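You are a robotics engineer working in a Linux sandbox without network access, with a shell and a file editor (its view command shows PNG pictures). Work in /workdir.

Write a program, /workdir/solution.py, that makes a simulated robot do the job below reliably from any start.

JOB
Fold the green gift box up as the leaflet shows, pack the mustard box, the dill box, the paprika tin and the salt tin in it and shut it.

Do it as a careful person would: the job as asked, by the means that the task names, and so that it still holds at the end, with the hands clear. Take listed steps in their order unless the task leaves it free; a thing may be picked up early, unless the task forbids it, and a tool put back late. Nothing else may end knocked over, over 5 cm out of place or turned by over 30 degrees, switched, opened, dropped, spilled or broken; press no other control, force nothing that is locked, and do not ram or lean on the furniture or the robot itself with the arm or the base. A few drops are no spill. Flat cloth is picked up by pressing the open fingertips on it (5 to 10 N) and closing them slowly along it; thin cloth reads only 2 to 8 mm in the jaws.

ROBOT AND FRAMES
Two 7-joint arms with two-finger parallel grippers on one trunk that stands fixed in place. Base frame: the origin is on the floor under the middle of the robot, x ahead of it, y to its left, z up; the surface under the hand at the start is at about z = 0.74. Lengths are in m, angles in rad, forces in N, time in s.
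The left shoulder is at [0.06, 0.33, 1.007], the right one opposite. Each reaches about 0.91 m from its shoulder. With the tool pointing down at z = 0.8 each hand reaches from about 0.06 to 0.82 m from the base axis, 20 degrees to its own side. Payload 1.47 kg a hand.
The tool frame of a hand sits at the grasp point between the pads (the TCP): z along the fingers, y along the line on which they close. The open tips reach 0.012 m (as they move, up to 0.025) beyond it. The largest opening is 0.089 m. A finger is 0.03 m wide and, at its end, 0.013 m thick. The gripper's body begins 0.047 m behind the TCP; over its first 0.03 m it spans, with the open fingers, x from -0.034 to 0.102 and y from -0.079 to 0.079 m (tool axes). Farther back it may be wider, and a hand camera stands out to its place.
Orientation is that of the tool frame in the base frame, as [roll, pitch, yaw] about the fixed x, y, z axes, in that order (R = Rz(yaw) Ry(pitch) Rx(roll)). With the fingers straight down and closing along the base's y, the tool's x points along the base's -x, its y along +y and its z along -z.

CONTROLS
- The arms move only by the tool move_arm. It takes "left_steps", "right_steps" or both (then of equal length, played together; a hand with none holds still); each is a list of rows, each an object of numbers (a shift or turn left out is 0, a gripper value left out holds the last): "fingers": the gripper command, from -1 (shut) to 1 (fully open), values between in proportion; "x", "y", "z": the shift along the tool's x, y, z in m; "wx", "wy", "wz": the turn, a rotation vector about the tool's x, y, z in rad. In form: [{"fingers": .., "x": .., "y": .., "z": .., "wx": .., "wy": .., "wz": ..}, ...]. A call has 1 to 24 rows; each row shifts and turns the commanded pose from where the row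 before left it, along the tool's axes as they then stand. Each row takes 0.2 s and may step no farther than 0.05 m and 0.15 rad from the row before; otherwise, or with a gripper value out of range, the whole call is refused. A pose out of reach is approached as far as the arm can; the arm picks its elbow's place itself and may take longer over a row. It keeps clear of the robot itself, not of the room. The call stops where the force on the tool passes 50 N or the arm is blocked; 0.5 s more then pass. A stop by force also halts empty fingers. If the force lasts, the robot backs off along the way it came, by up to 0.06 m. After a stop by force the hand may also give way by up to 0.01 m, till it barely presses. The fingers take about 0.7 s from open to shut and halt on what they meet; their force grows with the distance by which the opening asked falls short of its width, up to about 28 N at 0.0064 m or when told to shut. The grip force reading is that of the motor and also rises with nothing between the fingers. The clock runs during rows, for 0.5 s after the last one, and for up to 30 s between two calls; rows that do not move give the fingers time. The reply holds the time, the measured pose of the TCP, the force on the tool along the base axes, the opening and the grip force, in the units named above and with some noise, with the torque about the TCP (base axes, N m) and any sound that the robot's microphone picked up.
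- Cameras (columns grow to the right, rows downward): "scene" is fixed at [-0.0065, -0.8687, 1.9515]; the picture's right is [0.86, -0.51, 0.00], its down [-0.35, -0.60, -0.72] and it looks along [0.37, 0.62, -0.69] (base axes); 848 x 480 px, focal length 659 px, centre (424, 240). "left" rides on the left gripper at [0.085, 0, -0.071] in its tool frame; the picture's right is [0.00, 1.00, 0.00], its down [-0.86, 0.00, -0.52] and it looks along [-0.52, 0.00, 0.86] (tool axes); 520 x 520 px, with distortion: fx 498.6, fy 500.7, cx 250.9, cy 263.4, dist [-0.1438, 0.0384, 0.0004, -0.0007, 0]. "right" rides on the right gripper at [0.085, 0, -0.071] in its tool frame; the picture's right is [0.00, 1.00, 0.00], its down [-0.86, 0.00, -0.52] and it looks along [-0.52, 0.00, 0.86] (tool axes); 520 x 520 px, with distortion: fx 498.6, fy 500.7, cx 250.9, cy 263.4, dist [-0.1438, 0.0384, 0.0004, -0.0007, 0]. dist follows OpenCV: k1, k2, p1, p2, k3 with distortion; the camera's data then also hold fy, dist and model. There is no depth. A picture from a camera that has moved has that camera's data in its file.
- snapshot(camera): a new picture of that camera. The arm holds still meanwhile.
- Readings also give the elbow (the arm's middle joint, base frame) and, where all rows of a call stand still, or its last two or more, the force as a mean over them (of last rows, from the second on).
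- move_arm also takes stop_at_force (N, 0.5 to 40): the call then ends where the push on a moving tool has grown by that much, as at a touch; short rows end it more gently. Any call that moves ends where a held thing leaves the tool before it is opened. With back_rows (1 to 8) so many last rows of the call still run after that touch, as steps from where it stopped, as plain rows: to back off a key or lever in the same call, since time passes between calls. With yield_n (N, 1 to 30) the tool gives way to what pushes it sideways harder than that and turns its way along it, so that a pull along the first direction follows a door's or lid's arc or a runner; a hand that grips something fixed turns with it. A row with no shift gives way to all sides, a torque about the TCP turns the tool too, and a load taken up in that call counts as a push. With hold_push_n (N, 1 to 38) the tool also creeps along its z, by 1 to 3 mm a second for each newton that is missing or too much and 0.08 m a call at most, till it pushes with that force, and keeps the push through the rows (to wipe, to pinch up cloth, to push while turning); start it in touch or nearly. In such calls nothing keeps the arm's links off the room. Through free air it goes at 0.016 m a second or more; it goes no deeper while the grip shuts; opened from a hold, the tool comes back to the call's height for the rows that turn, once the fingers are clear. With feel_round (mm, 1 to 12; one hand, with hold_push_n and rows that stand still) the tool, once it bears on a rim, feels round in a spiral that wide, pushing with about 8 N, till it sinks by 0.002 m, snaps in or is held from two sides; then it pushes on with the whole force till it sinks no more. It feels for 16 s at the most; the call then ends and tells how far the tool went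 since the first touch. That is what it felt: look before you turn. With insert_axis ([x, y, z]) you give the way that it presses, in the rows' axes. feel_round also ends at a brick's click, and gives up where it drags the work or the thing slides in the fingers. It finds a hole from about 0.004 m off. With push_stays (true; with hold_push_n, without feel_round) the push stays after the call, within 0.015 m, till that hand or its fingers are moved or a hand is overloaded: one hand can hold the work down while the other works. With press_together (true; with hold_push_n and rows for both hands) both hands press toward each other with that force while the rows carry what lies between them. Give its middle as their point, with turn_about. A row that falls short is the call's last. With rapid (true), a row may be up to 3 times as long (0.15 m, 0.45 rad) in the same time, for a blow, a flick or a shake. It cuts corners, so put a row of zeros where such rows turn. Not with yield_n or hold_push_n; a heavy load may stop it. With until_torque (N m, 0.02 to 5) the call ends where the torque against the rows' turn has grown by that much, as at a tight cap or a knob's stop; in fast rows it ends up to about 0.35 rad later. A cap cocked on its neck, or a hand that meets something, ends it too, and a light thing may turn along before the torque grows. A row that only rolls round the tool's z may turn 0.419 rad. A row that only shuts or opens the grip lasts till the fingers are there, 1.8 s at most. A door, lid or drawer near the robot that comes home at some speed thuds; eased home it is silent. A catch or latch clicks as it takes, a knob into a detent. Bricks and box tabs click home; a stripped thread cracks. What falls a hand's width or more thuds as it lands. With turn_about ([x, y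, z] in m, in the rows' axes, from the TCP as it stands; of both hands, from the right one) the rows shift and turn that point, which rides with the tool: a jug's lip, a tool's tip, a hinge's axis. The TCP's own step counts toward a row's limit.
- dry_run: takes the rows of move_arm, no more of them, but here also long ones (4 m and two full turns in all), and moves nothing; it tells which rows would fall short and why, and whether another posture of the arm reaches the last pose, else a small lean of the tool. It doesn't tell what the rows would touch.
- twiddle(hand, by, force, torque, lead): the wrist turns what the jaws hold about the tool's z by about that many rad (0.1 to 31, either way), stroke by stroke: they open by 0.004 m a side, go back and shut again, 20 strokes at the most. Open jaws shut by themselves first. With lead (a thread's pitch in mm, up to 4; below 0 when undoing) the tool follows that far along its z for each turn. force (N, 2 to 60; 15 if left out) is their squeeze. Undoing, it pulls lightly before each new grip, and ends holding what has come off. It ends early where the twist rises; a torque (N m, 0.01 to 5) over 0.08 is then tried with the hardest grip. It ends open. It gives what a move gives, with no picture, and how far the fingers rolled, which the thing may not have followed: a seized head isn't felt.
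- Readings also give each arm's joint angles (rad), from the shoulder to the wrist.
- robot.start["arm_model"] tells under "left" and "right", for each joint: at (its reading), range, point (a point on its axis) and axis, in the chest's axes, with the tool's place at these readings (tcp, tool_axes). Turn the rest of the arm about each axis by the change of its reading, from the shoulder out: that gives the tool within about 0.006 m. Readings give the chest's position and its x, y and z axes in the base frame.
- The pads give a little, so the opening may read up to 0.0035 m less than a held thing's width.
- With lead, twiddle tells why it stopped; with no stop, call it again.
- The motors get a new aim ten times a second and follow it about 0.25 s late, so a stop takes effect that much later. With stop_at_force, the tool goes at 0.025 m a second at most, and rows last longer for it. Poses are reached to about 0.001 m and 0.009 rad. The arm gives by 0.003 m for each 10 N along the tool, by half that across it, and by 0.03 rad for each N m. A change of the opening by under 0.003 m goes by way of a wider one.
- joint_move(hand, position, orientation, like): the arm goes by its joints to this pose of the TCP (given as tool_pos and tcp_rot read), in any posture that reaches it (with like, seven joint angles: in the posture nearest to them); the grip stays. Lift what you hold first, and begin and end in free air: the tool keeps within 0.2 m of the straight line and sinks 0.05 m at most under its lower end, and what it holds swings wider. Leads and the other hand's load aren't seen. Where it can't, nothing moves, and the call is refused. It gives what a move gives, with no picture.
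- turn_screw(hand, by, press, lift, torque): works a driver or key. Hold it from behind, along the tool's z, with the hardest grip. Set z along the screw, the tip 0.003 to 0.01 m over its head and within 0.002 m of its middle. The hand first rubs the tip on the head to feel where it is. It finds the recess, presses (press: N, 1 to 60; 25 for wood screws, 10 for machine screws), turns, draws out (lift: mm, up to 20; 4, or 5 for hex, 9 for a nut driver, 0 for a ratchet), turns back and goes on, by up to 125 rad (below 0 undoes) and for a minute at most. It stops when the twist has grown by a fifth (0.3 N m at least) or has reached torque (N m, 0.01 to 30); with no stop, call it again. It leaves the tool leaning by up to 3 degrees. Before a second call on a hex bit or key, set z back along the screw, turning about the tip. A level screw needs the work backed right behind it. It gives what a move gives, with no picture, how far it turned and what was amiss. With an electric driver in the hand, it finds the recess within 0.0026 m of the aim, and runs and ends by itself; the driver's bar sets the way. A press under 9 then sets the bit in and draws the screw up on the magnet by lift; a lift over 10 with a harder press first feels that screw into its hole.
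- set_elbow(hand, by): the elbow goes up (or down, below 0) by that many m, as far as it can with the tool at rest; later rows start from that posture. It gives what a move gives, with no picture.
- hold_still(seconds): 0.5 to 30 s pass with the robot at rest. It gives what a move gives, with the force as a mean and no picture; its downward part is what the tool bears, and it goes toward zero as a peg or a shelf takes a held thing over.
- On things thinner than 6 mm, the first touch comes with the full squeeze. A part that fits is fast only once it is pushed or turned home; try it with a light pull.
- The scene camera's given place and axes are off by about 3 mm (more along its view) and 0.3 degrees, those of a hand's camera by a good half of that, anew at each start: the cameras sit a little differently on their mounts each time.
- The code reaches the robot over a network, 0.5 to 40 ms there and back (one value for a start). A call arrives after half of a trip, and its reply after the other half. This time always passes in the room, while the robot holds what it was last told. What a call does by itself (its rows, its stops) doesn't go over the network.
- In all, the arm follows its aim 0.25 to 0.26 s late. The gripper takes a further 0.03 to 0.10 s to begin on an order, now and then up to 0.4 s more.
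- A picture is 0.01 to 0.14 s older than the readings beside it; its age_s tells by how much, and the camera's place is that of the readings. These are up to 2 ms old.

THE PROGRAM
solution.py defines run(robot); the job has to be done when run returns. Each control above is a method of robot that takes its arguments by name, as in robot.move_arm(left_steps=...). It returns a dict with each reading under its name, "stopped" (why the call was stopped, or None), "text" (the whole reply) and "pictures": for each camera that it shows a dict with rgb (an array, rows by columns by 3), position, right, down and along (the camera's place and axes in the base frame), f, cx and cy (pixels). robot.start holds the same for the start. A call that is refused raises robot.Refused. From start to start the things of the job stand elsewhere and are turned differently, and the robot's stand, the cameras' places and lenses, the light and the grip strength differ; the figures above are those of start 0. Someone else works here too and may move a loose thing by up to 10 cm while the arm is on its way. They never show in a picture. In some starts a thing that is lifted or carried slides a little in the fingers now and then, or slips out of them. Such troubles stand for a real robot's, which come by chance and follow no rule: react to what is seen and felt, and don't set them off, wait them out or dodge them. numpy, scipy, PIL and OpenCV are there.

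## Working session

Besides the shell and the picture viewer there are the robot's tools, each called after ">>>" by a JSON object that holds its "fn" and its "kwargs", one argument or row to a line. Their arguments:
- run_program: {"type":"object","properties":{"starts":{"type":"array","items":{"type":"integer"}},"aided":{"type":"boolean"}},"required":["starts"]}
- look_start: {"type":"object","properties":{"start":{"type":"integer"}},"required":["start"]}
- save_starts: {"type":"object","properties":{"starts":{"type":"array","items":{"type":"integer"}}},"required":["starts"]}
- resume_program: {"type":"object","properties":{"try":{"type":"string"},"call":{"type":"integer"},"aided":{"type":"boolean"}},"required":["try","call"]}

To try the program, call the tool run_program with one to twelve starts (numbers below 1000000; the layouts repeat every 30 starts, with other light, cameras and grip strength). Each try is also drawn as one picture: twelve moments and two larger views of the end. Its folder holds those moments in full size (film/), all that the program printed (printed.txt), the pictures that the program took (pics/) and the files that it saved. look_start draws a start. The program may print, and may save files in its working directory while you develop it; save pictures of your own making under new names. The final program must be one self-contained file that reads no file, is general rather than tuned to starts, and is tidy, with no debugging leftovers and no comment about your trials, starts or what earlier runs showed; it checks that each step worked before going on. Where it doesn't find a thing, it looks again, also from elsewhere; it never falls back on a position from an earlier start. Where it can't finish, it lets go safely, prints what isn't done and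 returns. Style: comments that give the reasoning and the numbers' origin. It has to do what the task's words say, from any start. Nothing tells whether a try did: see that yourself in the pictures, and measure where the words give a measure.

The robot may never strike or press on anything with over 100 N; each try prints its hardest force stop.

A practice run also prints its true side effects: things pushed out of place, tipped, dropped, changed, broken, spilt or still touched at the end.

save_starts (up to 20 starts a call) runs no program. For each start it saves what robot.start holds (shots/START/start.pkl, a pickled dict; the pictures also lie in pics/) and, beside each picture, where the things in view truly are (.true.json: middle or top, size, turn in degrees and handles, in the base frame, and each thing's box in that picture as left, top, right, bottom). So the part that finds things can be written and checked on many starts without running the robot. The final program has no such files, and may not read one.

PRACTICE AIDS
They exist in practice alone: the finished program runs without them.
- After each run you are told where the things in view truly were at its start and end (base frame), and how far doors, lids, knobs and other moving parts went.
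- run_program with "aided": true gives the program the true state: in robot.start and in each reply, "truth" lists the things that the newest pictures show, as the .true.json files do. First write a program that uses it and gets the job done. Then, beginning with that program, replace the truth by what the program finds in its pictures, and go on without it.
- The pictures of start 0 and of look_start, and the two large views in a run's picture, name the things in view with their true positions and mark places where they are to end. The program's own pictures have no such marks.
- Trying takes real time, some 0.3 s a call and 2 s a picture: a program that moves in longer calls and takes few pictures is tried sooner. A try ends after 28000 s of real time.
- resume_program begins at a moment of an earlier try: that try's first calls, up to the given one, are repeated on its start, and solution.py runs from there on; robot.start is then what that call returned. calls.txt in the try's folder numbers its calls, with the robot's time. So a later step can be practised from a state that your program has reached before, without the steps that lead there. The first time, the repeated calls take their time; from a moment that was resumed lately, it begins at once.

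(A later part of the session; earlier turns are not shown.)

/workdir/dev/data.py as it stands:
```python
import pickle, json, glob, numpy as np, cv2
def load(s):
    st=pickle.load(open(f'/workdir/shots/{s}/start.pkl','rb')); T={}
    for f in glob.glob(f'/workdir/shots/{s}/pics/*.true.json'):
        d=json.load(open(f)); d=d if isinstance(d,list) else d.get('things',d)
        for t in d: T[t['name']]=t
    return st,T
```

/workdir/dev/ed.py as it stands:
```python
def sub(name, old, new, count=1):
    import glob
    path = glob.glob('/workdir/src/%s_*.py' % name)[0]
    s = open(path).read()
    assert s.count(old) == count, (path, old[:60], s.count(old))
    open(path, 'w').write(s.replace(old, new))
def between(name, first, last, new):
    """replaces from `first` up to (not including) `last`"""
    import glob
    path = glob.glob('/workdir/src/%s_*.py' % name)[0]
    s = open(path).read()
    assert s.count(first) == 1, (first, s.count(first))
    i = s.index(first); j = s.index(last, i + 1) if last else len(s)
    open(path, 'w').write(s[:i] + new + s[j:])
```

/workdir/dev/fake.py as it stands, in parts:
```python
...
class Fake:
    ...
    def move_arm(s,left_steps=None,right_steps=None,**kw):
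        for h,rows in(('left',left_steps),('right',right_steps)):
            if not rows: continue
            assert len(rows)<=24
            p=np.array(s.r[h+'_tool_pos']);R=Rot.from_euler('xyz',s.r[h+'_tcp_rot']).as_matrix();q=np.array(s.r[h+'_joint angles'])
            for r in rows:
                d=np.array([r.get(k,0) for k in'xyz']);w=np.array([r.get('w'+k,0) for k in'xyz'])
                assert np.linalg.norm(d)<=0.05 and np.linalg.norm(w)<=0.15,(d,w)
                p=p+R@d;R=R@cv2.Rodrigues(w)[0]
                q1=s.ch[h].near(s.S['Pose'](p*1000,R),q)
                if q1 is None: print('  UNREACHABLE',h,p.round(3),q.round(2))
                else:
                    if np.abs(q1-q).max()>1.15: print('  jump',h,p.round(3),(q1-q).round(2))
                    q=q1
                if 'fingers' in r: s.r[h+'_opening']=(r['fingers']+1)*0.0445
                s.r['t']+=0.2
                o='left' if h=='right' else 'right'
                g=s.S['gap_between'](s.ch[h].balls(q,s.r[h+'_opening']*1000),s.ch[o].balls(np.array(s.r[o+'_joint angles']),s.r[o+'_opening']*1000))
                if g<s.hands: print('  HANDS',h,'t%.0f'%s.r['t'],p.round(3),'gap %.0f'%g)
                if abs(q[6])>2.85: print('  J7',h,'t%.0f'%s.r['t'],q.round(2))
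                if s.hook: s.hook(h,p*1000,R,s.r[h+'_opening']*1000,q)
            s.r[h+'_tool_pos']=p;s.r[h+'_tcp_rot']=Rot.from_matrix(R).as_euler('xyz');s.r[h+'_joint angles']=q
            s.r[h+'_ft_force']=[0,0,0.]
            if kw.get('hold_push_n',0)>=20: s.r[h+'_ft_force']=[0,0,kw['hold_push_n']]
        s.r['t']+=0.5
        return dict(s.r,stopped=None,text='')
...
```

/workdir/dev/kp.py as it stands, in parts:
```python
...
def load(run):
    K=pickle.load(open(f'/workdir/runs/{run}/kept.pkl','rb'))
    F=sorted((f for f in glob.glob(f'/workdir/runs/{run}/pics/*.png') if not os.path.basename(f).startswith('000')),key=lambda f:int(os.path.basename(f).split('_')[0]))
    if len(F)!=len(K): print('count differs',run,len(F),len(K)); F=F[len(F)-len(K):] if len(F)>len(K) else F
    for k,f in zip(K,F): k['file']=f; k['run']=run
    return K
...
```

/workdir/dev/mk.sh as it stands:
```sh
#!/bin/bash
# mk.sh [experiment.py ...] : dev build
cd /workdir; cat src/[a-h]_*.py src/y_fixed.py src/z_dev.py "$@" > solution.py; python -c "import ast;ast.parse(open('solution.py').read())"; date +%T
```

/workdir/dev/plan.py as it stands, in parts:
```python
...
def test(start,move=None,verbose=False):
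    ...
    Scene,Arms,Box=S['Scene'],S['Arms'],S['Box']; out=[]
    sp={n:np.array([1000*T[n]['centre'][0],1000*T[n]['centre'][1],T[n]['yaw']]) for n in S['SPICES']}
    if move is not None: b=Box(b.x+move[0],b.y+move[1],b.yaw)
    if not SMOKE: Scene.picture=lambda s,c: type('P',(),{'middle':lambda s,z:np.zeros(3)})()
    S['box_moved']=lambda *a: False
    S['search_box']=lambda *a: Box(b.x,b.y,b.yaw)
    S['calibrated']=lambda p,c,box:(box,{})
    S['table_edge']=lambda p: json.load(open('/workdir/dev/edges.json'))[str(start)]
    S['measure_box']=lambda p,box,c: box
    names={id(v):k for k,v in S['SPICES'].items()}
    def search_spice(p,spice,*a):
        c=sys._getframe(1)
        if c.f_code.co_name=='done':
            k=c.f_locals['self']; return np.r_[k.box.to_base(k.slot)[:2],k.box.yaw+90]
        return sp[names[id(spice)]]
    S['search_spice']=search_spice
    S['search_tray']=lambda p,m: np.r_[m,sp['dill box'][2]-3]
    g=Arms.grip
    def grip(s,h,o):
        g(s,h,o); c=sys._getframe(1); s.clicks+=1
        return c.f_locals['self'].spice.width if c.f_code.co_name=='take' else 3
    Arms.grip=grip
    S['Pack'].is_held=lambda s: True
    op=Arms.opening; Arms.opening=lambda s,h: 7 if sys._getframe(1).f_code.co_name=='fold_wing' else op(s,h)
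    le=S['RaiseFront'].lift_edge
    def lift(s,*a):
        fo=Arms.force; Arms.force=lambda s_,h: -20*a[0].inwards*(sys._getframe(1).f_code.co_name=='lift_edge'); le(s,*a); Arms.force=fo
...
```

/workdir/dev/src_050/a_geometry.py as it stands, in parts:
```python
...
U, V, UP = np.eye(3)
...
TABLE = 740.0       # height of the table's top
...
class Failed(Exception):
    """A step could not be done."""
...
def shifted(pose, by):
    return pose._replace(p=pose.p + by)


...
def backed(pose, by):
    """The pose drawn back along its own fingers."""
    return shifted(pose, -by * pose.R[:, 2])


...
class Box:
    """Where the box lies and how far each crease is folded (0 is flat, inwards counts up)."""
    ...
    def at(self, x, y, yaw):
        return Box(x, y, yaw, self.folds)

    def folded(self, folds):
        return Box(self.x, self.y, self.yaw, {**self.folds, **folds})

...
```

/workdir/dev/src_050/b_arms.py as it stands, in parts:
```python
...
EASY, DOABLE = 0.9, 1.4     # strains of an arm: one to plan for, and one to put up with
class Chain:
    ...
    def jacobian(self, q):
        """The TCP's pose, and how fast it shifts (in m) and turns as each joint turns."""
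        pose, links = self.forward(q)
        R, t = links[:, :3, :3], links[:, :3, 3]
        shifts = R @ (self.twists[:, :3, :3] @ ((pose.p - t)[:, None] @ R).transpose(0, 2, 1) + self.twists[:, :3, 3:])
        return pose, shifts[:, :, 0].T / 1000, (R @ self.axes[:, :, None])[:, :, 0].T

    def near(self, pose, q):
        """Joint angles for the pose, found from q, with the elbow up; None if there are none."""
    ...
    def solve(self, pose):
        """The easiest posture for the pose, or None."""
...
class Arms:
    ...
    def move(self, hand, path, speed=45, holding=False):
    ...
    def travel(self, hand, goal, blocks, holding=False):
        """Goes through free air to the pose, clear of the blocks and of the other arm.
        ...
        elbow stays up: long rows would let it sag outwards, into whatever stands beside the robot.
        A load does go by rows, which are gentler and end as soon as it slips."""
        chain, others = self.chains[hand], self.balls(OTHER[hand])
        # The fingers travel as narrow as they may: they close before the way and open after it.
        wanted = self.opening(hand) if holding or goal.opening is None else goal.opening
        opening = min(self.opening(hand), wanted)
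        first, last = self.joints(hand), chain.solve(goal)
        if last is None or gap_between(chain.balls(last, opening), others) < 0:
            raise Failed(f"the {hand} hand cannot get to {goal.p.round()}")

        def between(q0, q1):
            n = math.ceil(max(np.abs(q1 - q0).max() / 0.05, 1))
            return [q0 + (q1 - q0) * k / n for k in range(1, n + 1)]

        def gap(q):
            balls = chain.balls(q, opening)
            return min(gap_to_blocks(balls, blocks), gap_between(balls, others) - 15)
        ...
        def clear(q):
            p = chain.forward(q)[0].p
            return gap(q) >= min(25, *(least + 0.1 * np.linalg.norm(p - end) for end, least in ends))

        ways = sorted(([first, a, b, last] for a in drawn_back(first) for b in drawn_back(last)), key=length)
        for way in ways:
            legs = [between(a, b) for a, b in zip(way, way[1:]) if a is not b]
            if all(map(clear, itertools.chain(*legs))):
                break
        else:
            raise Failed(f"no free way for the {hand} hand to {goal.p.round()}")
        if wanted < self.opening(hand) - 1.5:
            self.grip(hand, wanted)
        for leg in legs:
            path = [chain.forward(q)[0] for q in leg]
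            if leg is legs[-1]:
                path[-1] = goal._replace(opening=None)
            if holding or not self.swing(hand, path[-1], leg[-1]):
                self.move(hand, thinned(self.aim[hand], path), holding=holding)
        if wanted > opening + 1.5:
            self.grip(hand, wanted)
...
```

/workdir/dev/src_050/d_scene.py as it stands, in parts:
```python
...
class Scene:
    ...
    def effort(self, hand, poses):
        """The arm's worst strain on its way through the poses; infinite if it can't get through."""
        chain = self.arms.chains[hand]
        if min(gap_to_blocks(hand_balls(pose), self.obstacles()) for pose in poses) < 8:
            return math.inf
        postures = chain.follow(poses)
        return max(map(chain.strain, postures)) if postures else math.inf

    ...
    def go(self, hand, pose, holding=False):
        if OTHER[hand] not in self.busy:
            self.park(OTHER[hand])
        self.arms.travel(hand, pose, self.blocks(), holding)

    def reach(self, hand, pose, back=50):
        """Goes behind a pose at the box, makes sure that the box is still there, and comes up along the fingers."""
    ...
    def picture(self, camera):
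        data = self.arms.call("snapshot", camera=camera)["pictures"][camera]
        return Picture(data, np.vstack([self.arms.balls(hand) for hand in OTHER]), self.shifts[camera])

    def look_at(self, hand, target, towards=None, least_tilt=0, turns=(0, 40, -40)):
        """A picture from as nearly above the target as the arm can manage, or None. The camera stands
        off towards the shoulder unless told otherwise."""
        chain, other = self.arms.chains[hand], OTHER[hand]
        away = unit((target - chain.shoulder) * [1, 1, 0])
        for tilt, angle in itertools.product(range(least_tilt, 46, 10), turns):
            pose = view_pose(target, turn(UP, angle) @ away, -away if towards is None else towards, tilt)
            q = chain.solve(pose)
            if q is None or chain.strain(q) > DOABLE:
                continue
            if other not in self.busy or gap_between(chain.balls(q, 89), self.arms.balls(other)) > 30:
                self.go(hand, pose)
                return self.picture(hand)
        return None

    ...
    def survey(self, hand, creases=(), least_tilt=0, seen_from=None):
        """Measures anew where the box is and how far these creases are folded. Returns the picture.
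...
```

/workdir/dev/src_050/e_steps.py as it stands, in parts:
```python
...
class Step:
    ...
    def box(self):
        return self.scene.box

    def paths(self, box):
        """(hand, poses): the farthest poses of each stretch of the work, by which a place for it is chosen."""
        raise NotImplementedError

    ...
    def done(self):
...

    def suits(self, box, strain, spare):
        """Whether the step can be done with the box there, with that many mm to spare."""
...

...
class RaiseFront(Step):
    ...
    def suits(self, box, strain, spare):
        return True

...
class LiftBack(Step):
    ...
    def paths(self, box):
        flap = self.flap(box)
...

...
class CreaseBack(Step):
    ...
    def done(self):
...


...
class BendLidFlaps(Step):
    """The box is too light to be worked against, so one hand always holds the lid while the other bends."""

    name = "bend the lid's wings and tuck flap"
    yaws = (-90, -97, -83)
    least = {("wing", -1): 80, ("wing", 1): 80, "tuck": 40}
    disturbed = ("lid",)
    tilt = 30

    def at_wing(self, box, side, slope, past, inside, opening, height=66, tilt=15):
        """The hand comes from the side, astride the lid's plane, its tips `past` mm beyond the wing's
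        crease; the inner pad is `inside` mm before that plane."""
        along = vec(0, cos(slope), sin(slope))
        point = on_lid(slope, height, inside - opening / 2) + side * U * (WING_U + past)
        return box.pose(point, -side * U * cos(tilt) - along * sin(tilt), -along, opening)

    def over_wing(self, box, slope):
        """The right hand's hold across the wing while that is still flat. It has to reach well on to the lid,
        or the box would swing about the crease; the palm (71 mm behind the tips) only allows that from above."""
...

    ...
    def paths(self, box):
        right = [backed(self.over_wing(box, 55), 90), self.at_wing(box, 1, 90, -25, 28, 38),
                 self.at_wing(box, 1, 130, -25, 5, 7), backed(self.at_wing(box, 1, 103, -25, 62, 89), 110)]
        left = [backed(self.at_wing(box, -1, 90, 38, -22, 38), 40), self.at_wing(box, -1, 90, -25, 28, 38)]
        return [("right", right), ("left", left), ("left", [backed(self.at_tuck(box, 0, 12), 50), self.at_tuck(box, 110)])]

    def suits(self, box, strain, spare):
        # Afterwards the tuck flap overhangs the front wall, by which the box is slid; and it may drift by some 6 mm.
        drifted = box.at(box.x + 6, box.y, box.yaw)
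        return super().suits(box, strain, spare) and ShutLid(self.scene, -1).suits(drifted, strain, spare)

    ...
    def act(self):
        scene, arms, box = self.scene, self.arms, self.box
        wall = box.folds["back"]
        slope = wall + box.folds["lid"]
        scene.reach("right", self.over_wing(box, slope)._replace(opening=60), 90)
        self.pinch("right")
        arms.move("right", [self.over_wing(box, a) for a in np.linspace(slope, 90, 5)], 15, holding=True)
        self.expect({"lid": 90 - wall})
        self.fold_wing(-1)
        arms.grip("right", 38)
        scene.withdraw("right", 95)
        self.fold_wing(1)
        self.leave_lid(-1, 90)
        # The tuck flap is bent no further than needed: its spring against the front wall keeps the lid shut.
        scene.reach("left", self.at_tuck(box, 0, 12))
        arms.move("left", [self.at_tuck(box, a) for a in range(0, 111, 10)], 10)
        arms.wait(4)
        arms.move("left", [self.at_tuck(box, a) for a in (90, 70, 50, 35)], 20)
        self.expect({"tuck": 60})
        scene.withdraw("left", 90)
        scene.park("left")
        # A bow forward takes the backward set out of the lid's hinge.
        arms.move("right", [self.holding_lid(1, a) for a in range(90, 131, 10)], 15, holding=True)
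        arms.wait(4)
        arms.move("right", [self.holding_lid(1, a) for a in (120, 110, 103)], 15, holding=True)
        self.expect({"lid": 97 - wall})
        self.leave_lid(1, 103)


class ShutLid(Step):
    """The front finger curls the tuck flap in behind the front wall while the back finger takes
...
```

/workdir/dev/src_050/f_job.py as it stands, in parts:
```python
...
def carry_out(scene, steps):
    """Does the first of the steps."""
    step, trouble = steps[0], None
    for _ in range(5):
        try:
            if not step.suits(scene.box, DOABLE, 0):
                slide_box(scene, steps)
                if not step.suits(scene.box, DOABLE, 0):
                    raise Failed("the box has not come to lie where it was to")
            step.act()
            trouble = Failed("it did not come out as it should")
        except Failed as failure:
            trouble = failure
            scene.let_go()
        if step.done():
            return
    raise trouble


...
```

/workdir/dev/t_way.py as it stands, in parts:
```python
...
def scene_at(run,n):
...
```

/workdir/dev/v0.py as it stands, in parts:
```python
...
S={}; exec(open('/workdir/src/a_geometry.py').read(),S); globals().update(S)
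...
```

```bash
cd /workdir/dev; grep -n "class Failed" -A3 ../src/a_geometry.py; python - <<'EOF'
from ed import *
sub('b', '''            raise Failed(f"the {hand} hand cannot get to {goal.p.round()}")''', '''            raise NoWay(f"the {hand} hand cannot get to {goal.p.round()}")''')
sub('b', '''        else:
            raise Failed(f"no free way for the {hand} hand to {goal.p.round()}")
''', '''        else:
            # From a twisted posture the joints swing the hand wide; it rises straight till there is room for that.
            rise = [shifted(self.aim[hand], by * UP) for by in (20, 40, 60, 80)]
            postures = [chain.near(pose, first) for pose in rise]
            if rise[-1].p[2] > TABLE + 400 or not all(q is not None and clear(q) for q in postures):
                raise NoWay(f"there is no free way for the {hand} hand to {goal.p.round()}")
            self.move(hand, rise, holding=holding)
            return self.travel(hand, goal, blocks, holding)
''')
sub('d', '''                self.go(hand, pose)
                return self.picture(hand)
''', '''                with contextlib.suppress(NoWay):
                    self.go(hand, pose)
                    return self.picture(hand)
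''')
sub('f', '''            if not step.suits(scene.box, DOABLE, 0):
                slide_box''', '''            # A place that only just suits is given up if a hand has found no way there.
            if not step.suits(scene.box, *((EASY, 10) if isinstance(trouble, NoWay) else (DOABLE, 0))):
                slide_box''')
sub('e', '''        right = [backed(self.over_wing(box, 55), 90),''', '''        right = [backed(self.over_wing(box, self.least_slope), 90),''')
sub('e', '''    disturbed = ("lid",)
    tilt = 30

    def at_wing''', '''    disturbed = ("lid",)
    tilt = 30
    least_slope = 50        # the open lid rests at 49 to 58 degrees; the fingers open wide enough for the difference

    def at_wing''')
sub('e', '''        slope = wall + box.folds["lid"]
        scene.reach("right"''', '''        slope = max(wall + box.folds["lid"], self.least_slope)
        scene.reach("right"''')
EOF
sed -n 1,40p ../src/a_geometry.py
```

```text
25:class Failed(Exception):
26-    """A step could not be done."""
27-
28-
import contextlib
import functools
import itertools
import math
import re
from collections import namedtuple

import cv2
import numpy as np
from scipy.spatial.transform import Rotation

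# ---------------------------------------------------------------------------
# Geometry. Lengths are in mm and angles in degrees; only the class Arms talks
# to the robot in m and rad.
# ---------------------------------------------------------------------------

U, V, UP = np.eye(3)
OTHER = {"left": "right", "right": "left"}
TABLE = 740.0       # height of the table's top

# A pose of the TCP, and the opening that goes with it (None: as it is).
Pose = namedtuple("Pose", "p R opening", defaults=[None])


class Failed(Exception):
    """A step could not be done."""


def sin(a):
    return math.sin(math.radians(a))


def cos(a):
    return math.cos(math.radians(a))


def wrap(a):
    return (a + 180) % 360 - 180
```

```bash
cd /workdir/dev; python - <<'EOF'
from ed import *
sub('a', '''    """A step could not be done."""
''', '''    """A step could not be done."""


class NoWay(Failed):
    """A hand cannot get to where it is wanted."""
''')
s=open('fake.py').read()
s=s.replace("""                q1=s.ch[h].near(s.S['Pose'](p*1000,R),q)
""","""                q1=s.ch[h].near(s.S['Pose'](p*1000,R),q)
                if os.environ.get('TWIST') and q1 is not None:
                    q2=q.copy()
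                    for _ in range(12):
                        now,sh,tu=s.ch[h].jacobian(q2); miss=np.r_[p-now.p/1000,0.3*now.R@s.S['turn_between'](now.R,R)]; J=np.vstack([sh,0.3*tu])
                        q2=np.clip(q2+J.T@np.linalg.solve(J@J.T+1e-4*np.eye(6),miss),s.ch[h].low,s.ch[h].high)
                    if np.linalg.norm(miss)<1e-3: q1=q2
""")
open('fake.py','w').write(s)
s=open('plan.py').read()
s=s.replace("""    S['measure_box']=lambda p,box,c: box
""","""    S['measure_box']=lambda p,box,c: box
    if os.environ.get('NOISE'):
        rng=np.random.default_rng(start+100*int(os.environ['NOISE']))
        def mb(p,box,c):
            step=next((type(fr.f_locals['self']).__name__ for fr in (sys._getframe(2),sys._getframe(3)) if isinstance(fr.f_locals.get('self'),S['Step'])),'')
            d={'BendLidFlaps':6,'RollSide':3,'CreaseBack':6,'RaiseFront':6}.get(step,1.5)
            box=box.at(box.x+rng.normal()*d,box.y+rng.normal()*d,box.yaw+rng.normal()*d/4)
            if 'lid' in c and box.folds.get('lid',0)<-20: box=box.folded({'lid':rng.uniform(-46,-30)})
            return box
        S['measure_box']=mb
""")
open('plan.py','w').write(s)
EOF
cd /workdir; (for s in $(seq 0 2 29); do TWIST=1 NOISE=1 OMP_NUM_THREADS=1 python dev/plan.py $s; done > /tmp/mc0.txt 2>&1 &) ; for s in $(seq 1 2 29); do TWIST=1 NOISE=1 OMP_NUM_THREADS=1 python dev/plan.py $s; done > /tmp/mc1.txt 2>&1; sleep 20; cat /tmp/mc0.txt /tmp/mc1.txt | grep -v "^  J7" | cut -c1-250 | sed 's/ a-\?[0-9]*>.*LiftBa/ LiftBa/; s/\[[0-9]*s\]//g' | awk '/^  /{c[$1]++; if(c[$1]>6) next} {print}'
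```

```text
0 t732 cpu26 l LiftBa-1@95,140,0 FoldEa-1@95,140,-105 FoldEa+1@95,200,-75 m18 d0 p-12 s18 BendLi+1@95,140,-90 shut0 
2 t723 cpu21 l LiftBa-1@95,140,-0 FoldEa-1@95,240,-90 Pack+1@95,140,-90 m-12 d0 p0 s0 shut0 
4 t734 cpu25 r LiftBa-1@95,140,0 FoldEa-1@95,140,-105 FoldEa+1@95,140,-75 m18 d0 p18 s18 BendLi+1@95,140,-90 shut0 
6 t725 cpu21 no(594,296,-31)(6, 70) r LiftBa-1@95,140,-0 FoldEa-1@95,160,-90 m18 d-12 p0 s-12 shut0 
8 t722 cpu19 l LiftBa-1@95,140,-0 FoldEa-1@95,200,-90 m-12 d-12 p0 s18 ShutLi-1@95,140,-90 shut0 
10 t730 cpu25 l LiftBa-1@95,140,0 FoldEa-1@75,200,-90 LiftSi+1@95,180,-105 Pack+1@95,140,-90 m18 d18 p18 s18 BendLi+1@95,140,-97 shut0 
12 t724 cpu25 r LiftBa-1@95,140,0 FoldEa-1@95,140,-105 FoldEa+1@95,180,-75 m18 d0 p18 s18 BendLi+1@95,140,-90 shut0 
14 t708 cpu14 l LiftBa-1@95,140,0 FoldEa-1@95,180,-90 m-12 d-12 p18 s-12 shut0 
16 t744 cpu24 r LiftBa-1@95,140,-0 FoldEa-1@95,140,-105 FoldEa+1@75,280,-75 m18 d-12 !!there is no free way for the right hand to [ 484.  268. 1163.] p0 s18 BendLi+1@95,140,-90 shut
18 t726 cpu21 r LiftBa-1@95,140,-0 FoldEa-1@95,140,-90 m18 d18 p0 s18 BendLi+1@95,120,-97 shut30 
20 t713 cpu18 r LiftBa-1@95,140,-0 FoldEa-1@95,140,-90 m18 d0 p0 s0 shut0 
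22 t724 cpu20 r LiftBa-1@95,140,0 FoldEa-1@75,240,-90 Pack+1@95,140,-90 m18 d0 p0 s0 shut30 
24 t737 cpu23 l LiftBa-1@95,140,-0 FoldEa-1@95,140,-105 FoldEa+1@95,200,-75 m18 d0 p-12 s18 BendLi+1@95,140,-90 shut0 
26 t737 cpu25 r LiftBa-1@95,140,0 FoldEa-1@95,140,-105 FoldEa+1@95,200,-75 m18 d0 p-12 s-12 BendLi+1@95,140,-90 shut0 
28 t726 cpu27 l LiftBa-1@95,140,0 FoldEa-1@95,140,-105 FoldEa+1@95,140,-75 m18 d0 p18 s18 BendLi+1@95,140,-90 shut0 
1 t745 cpu26 r LiftBa-1@95,140,0 FoldEa-1@95,140,-105 FoldEa+1@95,220,-75 m18 d-12 p-12 s-12 BendLi+1@95,140,-90 shut0 
3 t731 cpu26 l LiftBa-1@95,140,0 FoldEa-1@95,140,-105 FoldEa+1@95,120,-75 m18 d0 p18 s18 BendLi+1@95,140,-90 shut0 
5 t723 cpu19 r LiftBa-1@95,140,0 FoldEa-1@95,140,-90 m18 d0 p0 s0 shut0 
7 t749 cpu20 no(575,325,-86)(6, 70) l LiftBa-1@95,180,0 FoldEa-1@95,320,-75 FoldEa+1@75,280,-90 Pack+1@75,180,-90 m18 d0 p0 s18 shut0 
9 t699 cpu18 r LiftBa-1@95,140,0 FoldEa-1@95,160,-90 m18 d18 p18 s18 shut0 
11 t734 cpu26 l LiftBa-1@95,140,0 FoldEa-1@95,140,-105 FoldEa+1@95,140,-75 m18 d0 p18 s18 BendLi+1@95,140,-90 shut0 
13 t763 cpu21 l LiftBa-1@95,140,0 FoldEa-1@95,240,-90 LiftSi+1@95,300,-90 Pack+1@95,140,-90 m-12 d0 p0 s0 shut0 
15 t721 cpu19 l LiftBa-1@95,140,-0 FoldEa-1@95,240,-90 Pack+1@95,140,-90 m18 d18 p0 s0 shut0 
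17 t727 cpu20 l LiftBa-1@95,140,0 FoldEa-1@95,140,-90 LiftSi+1@95,140,-90 !!the box has not come to lie where it was to m18 d0 p0 s0 shut0 
19 t732 cpu24 l LiftBa-1@95,140,0 FoldEa-1@95,140,-105 FoldEa+1@95,200,-75 m18 d0 p18 s-12 BendLi+1@95,140,-90 shut0 
21 t716 cpu18 r LiftBa-1@95,140,0 FoldEa-1@95,160,-90 m-12 d18 p18 s0 shut0 
23 t713 cpu15 l LiftBa-1@95,140,-0 FoldEa-1@95,140,-90 m18 d18 p0 s0 shut0 
25 t779 cpu24 no(598,339,-68)(6, 70) l LiftBa-1@95,160,0 FoldEa-1@95,300,-75 FoldEa+1@75,300,-90 LiftSi+1@95,380,-90 RollSi+1@75,180,-90 m18 Pack+1@95,160,-90 d18 p18 s18 Bend
27 t720 cpu20 no(559,319,-82)(6, 70) l LiftBa-1@95,180,0 FoldEa-1@75,240,-90 Pack+1@95,140,-90 m18 d18 p18 s0 shut0 
29 t712 cpu21 r LiftBa-1@95,140,0 FoldEa-1@95,140,-90 m18 d-12 p0 s18 BendLi+1@95,140,-97 shut0 
```

```bash
cd /workdir/dev; for d in ../runs/050_start1* ../runs/049_start2* ../runs/046*; do awk '/SURVEY/{if(b&&!s){print p, "->", $2; s=1} p=$2} /STEP bend/{b=1}' $d/log.txt; done | tr '\n' ';'; cat > t_shut.py <<'EOF'
from t_way import *
for run in ('050_start128','050_start127'):
    sc=scene_at(run,1000); print(sc.edge,sc.tray)
    folds={**sc.box.folds,'lid':7,'tuck':60}
    for x in (0,10,20,30):
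        row=[]
        for y in range(100,321,20):
            b=Box(sc.edge+95+x,y,-90,folds); st=ShutLid(sc,-1); best=9
            for st.along in (0,30,55): best=min(best,max(sc.effort(h,p) for h,p in st.paths(b)))
            row.append('%.2f'%best)
        print(x,*row)
EOF
OMP_NUM_THREADS=1 python t_shut.py; python - <<'EOF'
import json; print(json.load(open('/workdir/dev/edges.json')))
EOF
```

```text
476,216,-76 -> 479,138,-90;476,219,-75 -> 479,143,-89;532,130,-90 -> 540,127,-91;526,139,-89 -> 527,142,-89;529,163,-90 -> 531,166,-91;528,197,-89 -> 533,197,-90;528,199,-90 -> 529,201,-90;526,159,-90 -> 527,162,-92;562,115,-90 -> 561,115,-90;410,259,-76 -> 414,259,-77;427,238,-76 -> 429,242,-77;479,145,-75 -> 481,138,-90;481,138,-90 -> 489,139,-91;477,200,-76 -> 479,140,-90;532,140,-91 -> 538,139,-91;484,139,-90 -> 492,143,-92;428,240,-75 -> 430,242,-76;480,135,-75 -> 479,145,-90;481,135,-90 -> 485,140,-91;438.0 [ 619.5 -291.2   87. ]
0 0.35 0.34 0.34 0.34 0.34 0.49 0.83 1.41 9.00 9.00 9.00 9.00
10 0.34 0.34 0.35 0.34 0.56 0.89 1.48 9.00 9.00 9.00 9.00 9.00
20 0.34 0.35 0.42 0.66 1.00 1.70 9.00 9.00 9.00 9.00 9.00 9.00
30 0.38 0.56 0.81 1.17 1.89 9.00 9.00 9.00 9.00 9.00 9.00 9.00
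435.0 [696.3 -63.6 156. ]
0 0.35 0.34 0.33 0.34 0.34 0.39 0.70 1.17 9.00 9.00 9.00 9.00
10 0.34 0.35 0.34 0.34 0.45 0.76 1.21 9.00 9.00 9.00 9.00 9.00
20 0.35 0.35 0.34 0.55 0.85 1.32 9.00 9.00 9.00 9.00 9.00 9.00
30 0.35 0.45 0.68 0.99 1.55 9.00 9.00 9.00 9.00 9.00 9.00 9.00
{'0': 372.0, '1': 386.0, '2': 432.0, '3': 380.0, '4': 386.0, '5': 434.0, '6': 440.0, '7': 442.0, '8': 434.0, '9': 430.0, '10': 480.0, '11': 382.0, '12': 378.0, '13': 384.0, '14': 428.0, '15': 436.0, '16': 374.0, '17': 438.0, '18': 484.0, '19': 384.0, '20': 434.0, '21': 428.0, '22': 446.0, '23': 430.0, '24': 376.0, '25': 488.0, '26': 382.0, '27': 434.0, '28': 386.0, '29': 478.0}
```

```bash
cd /workdir/dev; python - <<'EOF'
from ed import *
sub('e', '''and it may drift by some 6 mm.
        drifted = box.at(box.x + 6, box.y, box.yaw)''', '''and it may drift by some mm.
        drifted = box.at(box.x + 10, box.y + 4, box.yaw)''')
EOF
cat > t_way2.py <<'EOF'
from t_way import *
import fake
for run,n in (('050_start123',191),('050_start124',184)):
    sc=scene_at(run,n); A=sc.arms; A.reading['left_opening']=0; A.reading['right_opening']=0.046; sc.busy={'left'}
    sc.box=sc.box.folded({('outer',1):50})
    f=fake.Fake(S,int(run[-3:])%30); f.r.update({k:v for k,v in A.reading.items() if k!='pictures'}); A.robot=f
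    c=A.call
    def call(control,**kw): r=c(control,**kw); print('  ',control,r.get('right_tool_pos'),np.round(r.get('right_joint angles',0),2).tolist()); return r
    A.call=call; np.set_printoptions(precision=3)
    S['measure_box']=lambda p,b,c:b
    sc.survey('right',[('outer',1)])
EOF
TWIST=1 OMP_NUM_THREADS=1 python t_way2.py; cd ..; (for s in 10 18 25 29 8; do TWIST=1 NOISE=2 OMP_NUM_THREADS=1 python dev/plan.py $s; done > /tmp/mc0.txt 2>&1 &) ; for s in 7 27 6 22 13; do TWIST=1 NOISE=2 OMP_NUM_THREADS=1 python dev/plan.py $s; done > /tmp/mc1.txt 2>&1; sleep 25; cat /tmp/mc0.txt /tmp/mc1.txt | grep -v "^  J7" | cut -c1-350 | sed 's/ a-\?[0-9]*>.*LiftBa/ LiftBa/; s/\[[0-9]*s\]//g' | awk '/^  /{c[$1]++; if(c[$1]>6) next} {print}'
```

```text
   move_arm [0.48  0.065 0.919] [-0.62, 0.67, 1.32, 2.2, 0.67, 0.29, -1.71]
   joint_move [0.503 0.274 1.147] [0.94, 0.68, 0.0, 0.77, 0.0, 1.15, 0.0]
   move_arm [0.503 0.274 1.147] [0.94, 0.68, -0.0, 0.77, 0.0, 1.15, 0.0]
   snapshot None 0
   move_arm [0.481 0.066 0.919] [-0.62, 0.68, 1.33, 2.21, 0.66, 0.28, -1.71]
   joint_move [0.505 0.275 1.148] [0.94, 0.71, 0.0, 0.73, -0.0, 1.16, -0.0]
   move_arm [0.505 0.275 1.148] [0.94, 0.71, -0.0, 0.73, -0.0, 1.16, -0.0]
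   snapshot None 0
10 t730 cpu22 l LiftBa-1@95,140,0 FoldEa-1@75,200,-90 LiftSi+1@95,180,-105 Pack+1@95,140,-90 m18 d18 p18 s18 BendLi+1@95,140,-97 shut30 
18 t726 cpu21 r LiftBa-1@95,140,0 FoldEa-1@95,140,-90 m18 d18 p0 s-12 BendLi+1@95,120,-97 shut0 
25 t785 cpu27 no(598,339,-68)(6, 70) no(567,262,-70)(6, 70) no(567,262,-70)(1, 65) no(561,270,-69)(6, 70) no(561,270,-69)(1, 65) l LiftBa-1@95,160,-0 FoldEa-1@95,300,-75 FoldEa+1@75,300,-90 LiftSi+1@95,380,-90 RollSi+1@75,180,-90 m18 d18 p18 s18 BendLi+1@75,160,-97 shut0 
29 t713 cpu22 r LiftBa-1@95,140,0 FoldEa-1@95,140,-90 m18 d-12 p0 s18 BendLi+1@95,140,-97 shut55 
8 t716 cpu18 l LiftBa-1@95,140,-0 FoldEa-1@95,200,-90 m-12 d-12 p0 s-12 shut30 
7 t749 cpu18 no(575,325,-86)(6, 70) l LiftBa-1@95,180,0 FoldEa-1@95,320,-75 FoldEa+1@75,280,-90 Pack+1@75,180,-90 m18 d0 p0 s18 shut0 
27 t724 cpu20 no(559,319,-82)(6, 70) r LiftBa-1@95,180,0 FoldEa-1@75,240,-90 Pack+1@95,140,-90 m18 d18 p18 s0 shut0 
6 t726 cpu20 no(594,296,-31)(6, 70) r LiftBa-1@95,140,0 FoldEa-1@95,160,-90 m18 d0 p0 s-12 shut55 
22 t726 cpu21 r LiftBa-1@95,140,0 FoldEa-1@75,240,-90 Pack+1@95,140,-90 m-12 d0 p0 s-12 shut0 
13 t759 cpu20 l LiftBa-1@95,140,0 FoldEa-1@95,240,-90 LiftSi+1@95,300,-90 Pack+1@95,140,-90 m-12 d0 p0 s0 shut0 
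```

```bash
cd /workdir; cp -r src dev/src_051; dev/mk.sh; SMOKE=1 OMP_NUM_THREADS=1 timeout 500 python dev/plan.py 14 2>&1 | tail -1
```

```text
01:59:35
14 t711 cpu12 l a45>40 c1 H(65,29) az30 l40 c1[1s] LiftBa-1@95,140,0[2s] FoldEa-1@95,180,-90[0s] m-12[0s] d-12[0s] p18[0s] s-12[1s] shut0 
```

>>> {"fn": "run_program", "kwargs": {
  "starts": [132,133,134,135,136,137,138,139,140,141,142,143],
  "aided": true
}}

```text
start 132: the program ran to its end; ended at 772 s after 431 calls; force stops 1, the hardest at 50 N; side effects: none; picture: runs/051_start132/film.png
truly, at the start (base frame, m): green gift box middle [0.547, 0.198, 0.741], turned -80.0 degrees; mustard box middle [0.753, -0.125, 0.753], turned -125.0 degrees; green gift box inside top [0.551, 0.198, 0.743], turned -80.0 degrees; dill box middle [0.62, -0.174, 0.753], turned -125.0 degrees; paprika tin middle [0.68, -0.22, 0.753], turned -134.0 degrees; salt tin middle [0.693, -0.079, 0.753], turned -134.0 degrees; green gift box front wall middle [0.462, 0.182, 0.741], turned to 0.0 degrees (shut 90.0, open 0.0); green gift box right front ear middle [0.484, 0.065, 0.741], turned to -0.0 degrees (shut 90.0, open 0.0); green gift box back wall middle [0.633, 0.213, 0.741], turned to -0.0 degrees (shut 90.0, open 0.0); green gift box right outer wall middle [0.57, 0.071, 0.741], turned to -0.0 degrees (shut 90.0, open 0.0); green gift box left front ear middle [0.442, 0.301, 0.741], turned to -0.0 degrees (shut 90.0, open 0.0); green gift box left outer wall middle [0.525, 0.325, 0.741], turned to -0.0 degrees (shut 90.0, open 0.0); green gift box right wall top middle [0.576, 0.037, 0.741], turned to 0.0 degrees (shut 90.0, open 0.0); green gift box right back ear middle [0.653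, 0.095, 0.741], turned to 0.0 degrees (shut 90.0, open 0.0); green gift box left wall top middle [0.519, 0.358, 0.741], turned to 0.0 degrees (shut 90.0, open 0.0); green gift box left back ear middle [0.611, 0.331, 0.741], turned to 0.0 degrees (shut 90.0, open 0.0)
truly, at the end (base frame, m): green gift box middle [0.488, 0.142, 0.741], turned -91.0 degrees; green gift box left wall top middle [0.49, 0.238, 0.803], turned to 83.2 degrees (shut 90.0, open 0.0); green gift box left outer wall middle [0.49, 0.241, 0.772], turned to 89.6 degrees (shut 90.0, open 0.0); green gift box left inner wall middle [0.49, 0.234, 0.773], turned to 96.1 degrees (shut 90.0, open 0.0); green gift box left lid wing middle [0.49, 0.224, 0.779], turned to 103.1 degrees (shut 90.0, open 0.0); red napkin middle [0.566, -0.646, 0.762]; green gift box lid middle [0.489, 0.142, 0.801], turned to 90.6 degrees (shut 90.0, open 0.0); green gift box front wall middle [0.432, 0.143, 0.772], turned to 89.1 degrees (shut 90.0, open 0.0); green gift box tuck flap middle [0.435, 0.143, 0.772], turned to 89.0 degrees (shut 90.0, open 0.0); green gift box back wall middle [0.544, 0.142, 0.772], turned to 91.3 degrees (shut 90.0, open 0.0)
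truly, parts that move: green gift box front wall turns from 90 (shut) to 0 (open) degrees: 0 at the start, 0 to 152.1 on the way, 89.1 at the end; green gift box right front ear turns from 90 (shut) to 0 (open) degrees: -0 at the start, -50.7 to 154.9 on the way, 89.5 at the end; green gift box back wall turns from 90 (shut) to 0 (open) degrees: -0 at the start, -0 to 162.1 on the way, 91.3 at the end; green gift box right outer wall turns from 90 (shut) to 0 (open) degrees: -0 at the start, -0 to 90.4 on the way, 89.6 at the end; green gift box left front ear turns from 90 (shut) to 0 (open) degrees: -0 at the start, -50.7 to 152.3 on the way, 89.5 at the end; green gift box left outer wall turns from 90 (shut) to 0 (open) degrees: -0 at the start, -1.7 to 90.4 on the way, 89.6 at the end; green gift box right wall top turns from 90 (shut) to 0 (open) degrees: 0 at the start, -0.1 to 99.6 on the way, 80.3 at the end; green gift box right back ear turns from 90 (shut) to 0 (open) degrees: 0 at the start, -77.5 to 152.4 on the way, 89.5 at the end
The box is folded, packed and shut.

start 133: the program ran to its end; ended at 843 s after 465 calls; force stops 0; side effects: none; picture: runs/051_start133/film.png
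truly, at the start (base frame, m): green gift box middle [0.575, 0.347, 0.741], turned -111.0 degrees; mustard box middle [0.524, -0.257, 0.753], turned 98.0 degrees; green gift box inside top [0.579, 0.345, 0.743], turned -111.0 degrees; dill box middle [0.59, -0.131, 0.753], turned 98.0 degrees; paprika tin middle [0.514, -0.138, 0.753], turned 89.0 degrees; salt tin middle [0.599, -0.251, 0.753], turned 89.0 degrees; seasoning tray middle [0.557, -0.194, 0.746], turned 95.0 degrees; green gift box right front ear middle [0.453, 0.265, 0.741], turned to -0.0 degrees (shut 90.0, open 0.0); green gift box right inner wall middle [0.507, 0.163, 0.741], turned to 0.0 degrees (shut 90.0, open 0.0); green gift box right wall top middle [0.518, 0.194, 0.741], turned to 0.0 degrees (shut 90.0, open 0.0); green gift box right outer wall middle [0.53, 0.226, 0.741], turned to -0.0 degrees (shut 90.0, open 0.0); green gift box front wall middle [0.494, 0.377, 0.741], turned to 0.0 degrees (shut 90.0, open 0.0); green gift box right back ear middle [0.614, 0.204, 0.741], turned to 0.0 degrees (shut 90.0, open 0.0); green gift box back wall middle [0.657, 0.316, 0.741], turned to -0.0 degrees (shut 90.0, open 0.0); green gift box right lid wing middle [0.699, 0.183, 0.741], turned to 0.0 degrees (shut 90.0, open 0.0); green gift box left front ear middle [0.537, 0.489, 0.741], turned to -0.0 degrees (shut 90.0, open 0.0)
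truly, at the end (base frame, m): green gift box middle [0.482, 0.139, 0.741], turned -91.0 degrees; green gift box left wall top middle [0.484, 0.234, 0.803], turned to 81.8 degrees (shut 90.0, open 0.0); green gift box left outer wall middle [0.484, 0.237, 0.772], turned to 89.6 degrees (shut 90.0, open 0.0); green gift box left inner wall middle [0.484, 0.23, 0.773], turned to 97.4 degrees (shut 90.0, open 0.0); green gift box left lid wing middle [0.484, 0.221, 0.779], turned to 103.1 degrees (shut 90.0, open 0.0); red napkin middle [0.566, -0.646, 0.762]; green gift box lid middle [0.483, 0.139, 0.801], turned to 90.6 degrees (shut 90.0, open 0.0); green gift box front wall middle [0.425, 0.14, 0.772], turned to 89.0 degrees (shut 90.0, open 0.0); green gift box tuck flap middle [0.428, 0.14, 0.772], turned to 89.0 degrees (shut 90.0, open 0.0); seasoning tray middle [0.557, -0.194, 0.746], turned 95.0 degrees; green gift box back wall middle [0.538, 0.138, 0.772], turned to 91.3 degrees (shut 90.0, open 0.0)
truly, parts that move: green gift box right front ear turns from 90 (shut) to 0 (open) degrees: -0 at the start, -48.1 to 153.7 on the way, 89.5 at the end; green gift box right inner wall turns from 90 (shut) to 0 (open) degrees: 0 at the start, 0 to 110.3 on the way, 97.3 at the end; green gift box right wall top turns from 90 (shut) to 0 (open) degrees: 0 at the start, 0 to 99.4 on the way, 81.9 at the end; green gift box right outer wall turns from 90 (shut) to 0 (open) degrees: -0 at the start, -0 to 90.4 on the way, 89.6 at the end; green gift box front wall turns from 90 (shut) to 0 (open) degrees: 0 at the start, 0 to 152.6 on the way, 89 at the end; green gift box right back ear turns from 90 (shut) to 0 (open) degrees: 0 at the start, -77.3 to 150.6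 on the way, 89.5 at the end; green gift box back wall turns from 90 (shut) to 0 (open) degrees: -0 at the start, -0 to 162 on the way, 91.3 at the end; green gift box right lid wing turns from 90 (shut) to 0 (open) degrees: 0 at the start, 0 to 172 on the way, 103.3 at the end
The box is folded, packed and shut.

start 134: the program ran to its end; ended at 712 s after 389 calls; force stops 0; side effects: none; picture: runs/051_start134/film.png
truly, at the start (base frame, m): green gift box middle [0.569, 0.252, 0.741], turned -98.0 degrees; mustard box middle [0.683, -0.102, 0.753], turned -46.0 degrees; green gift box inside top [0.573, 0.252, 0.743], turned -98.0 degrees; dill box middle [0.703, -0.242, 0.753], turned -46.0 degrees; paprika tin middle [0.761, -0.193, 0.753], turned -55.0 degrees; salt tin middle [0.625, -0.152, 0.753], turned -55.0 degrees; green gift box front wall middle [0.483, 0.264, 0.741], turned to 0.0 degrees (shut 90.0, open 0.0); red napkin middle [0.616, -0.696, 0.762]; green gift box right front ear middle [0.469, 0.145, 0.741], turned to -0.0 degrees (shut 90.0, open 0.0); green gift box right outer wall middle [0.552, 0.124, 0.741], turned to -0.0 degrees (shut 90.0, open 0.0); green gift box left front ear middle [0.5, 0.382, 0.741], turned to -0.0 degrees (shut 90.0, open 0.0); green gift box right wall top middle [0.548, 0.091, 0.741], turned to 0.0 degrees (shut 90.0, open 0.0); green gift box right inner wall middle [0.544, 0.058, 0.741], turned to 0.0 degrees (shut 90.0, open 0.0); green gift box left outer wall middle [0.586, 0.38, 0.741], turned to -0.0 degrees (shut 90.0, open 0.0); green gift box back wall middle [0.656, 0.241, 0.741], turned to -0.0 degrees (shut 90.0, open 0.0); green gift box right back ear middle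 [0.638, 0.122, 0.741], turned to 0.0 degrees (shut 90.0, open 0.0)
truly, at the end (base frame, m): green gift box middle [0.534, 0.138, 0.741], turned -91.0 degrees; green gift box left wall top middle [0.535, 0.233, 0.803], turned to 83.7 degrees (shut 90.0, open 0.0); green gift box left outer wall middle [0.535, 0.237, 0.772], turned to 89.6 degrees (shut 90.0, open 0.0); green gift box left inner wall middle [0.535, 0.23, 0.773], turned to 95.6 degrees (shut 90.0, open 0.0); green gift box left lid wing middle [0.535, 0.22, 0.779], turned to 102.9 degrees (shut 90.0, open 0.0); green gift box lid middle [0.534, 0.138, 0.801], turned to 90.2 degrees (shut 90.0, open 0.0); green gift box front wall middle [0.477, 0.139, 0.772], turned to 89.1 degrees (shut 90.0, open 0.0); green gift box tuck flap middle [0.48, 0.139, 0.773], turned to 89.4 degrees (shut 90.0, open 0.0)
truly, parts that move: green gift box front wall turns from 90 (shut) to 0 (open) degrees: 0 at the start, 0 to 151.7 on the way, 89.1 at the end; green gift box right front ear turns from 90 (shut) to 0 (open) degrees: -0 at the start, -48.7 to 152.5 on the way, 89.5 at the end; green gift box right outer wall turns from 90 (shut) to 0 (open) degrees: -0 at the start, -0 to 90.4 on the way, 89.6 at the end; green gift box left front ear turns from 90 (shut) to 0 (open) degrees: -0 at the start, -48.7 to 152.9 on the way, 89.5 at the end; green gift box right wall top turns from 90 (shut) to 0 (open) degrees: 0 at the start, 0 to 87.3 on the way, 79.9 at the end; green gift box right inner wall turns from 90 (shut) to 0 (open) degrees: 0 at the start, 0 to 110.5 on the way, 99.3 at the end; green gift box left outer wall turns from 90 (shut) to 0 (open) degrees: -0 at the start, -1.7 to 90.4 on the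 way, 89.6 at the end; green gift box back wall turns from 90 (shut) to 0 (open) degrees: -0 at the start, -0 to 161.9 on the way, 91.3 at the end
The box is folded, packed and shut.

start 135: the program ran to its end; ended at 730 s after 407 calls; force stops 0; side effects: none; picture: runs/051_start135/film.png
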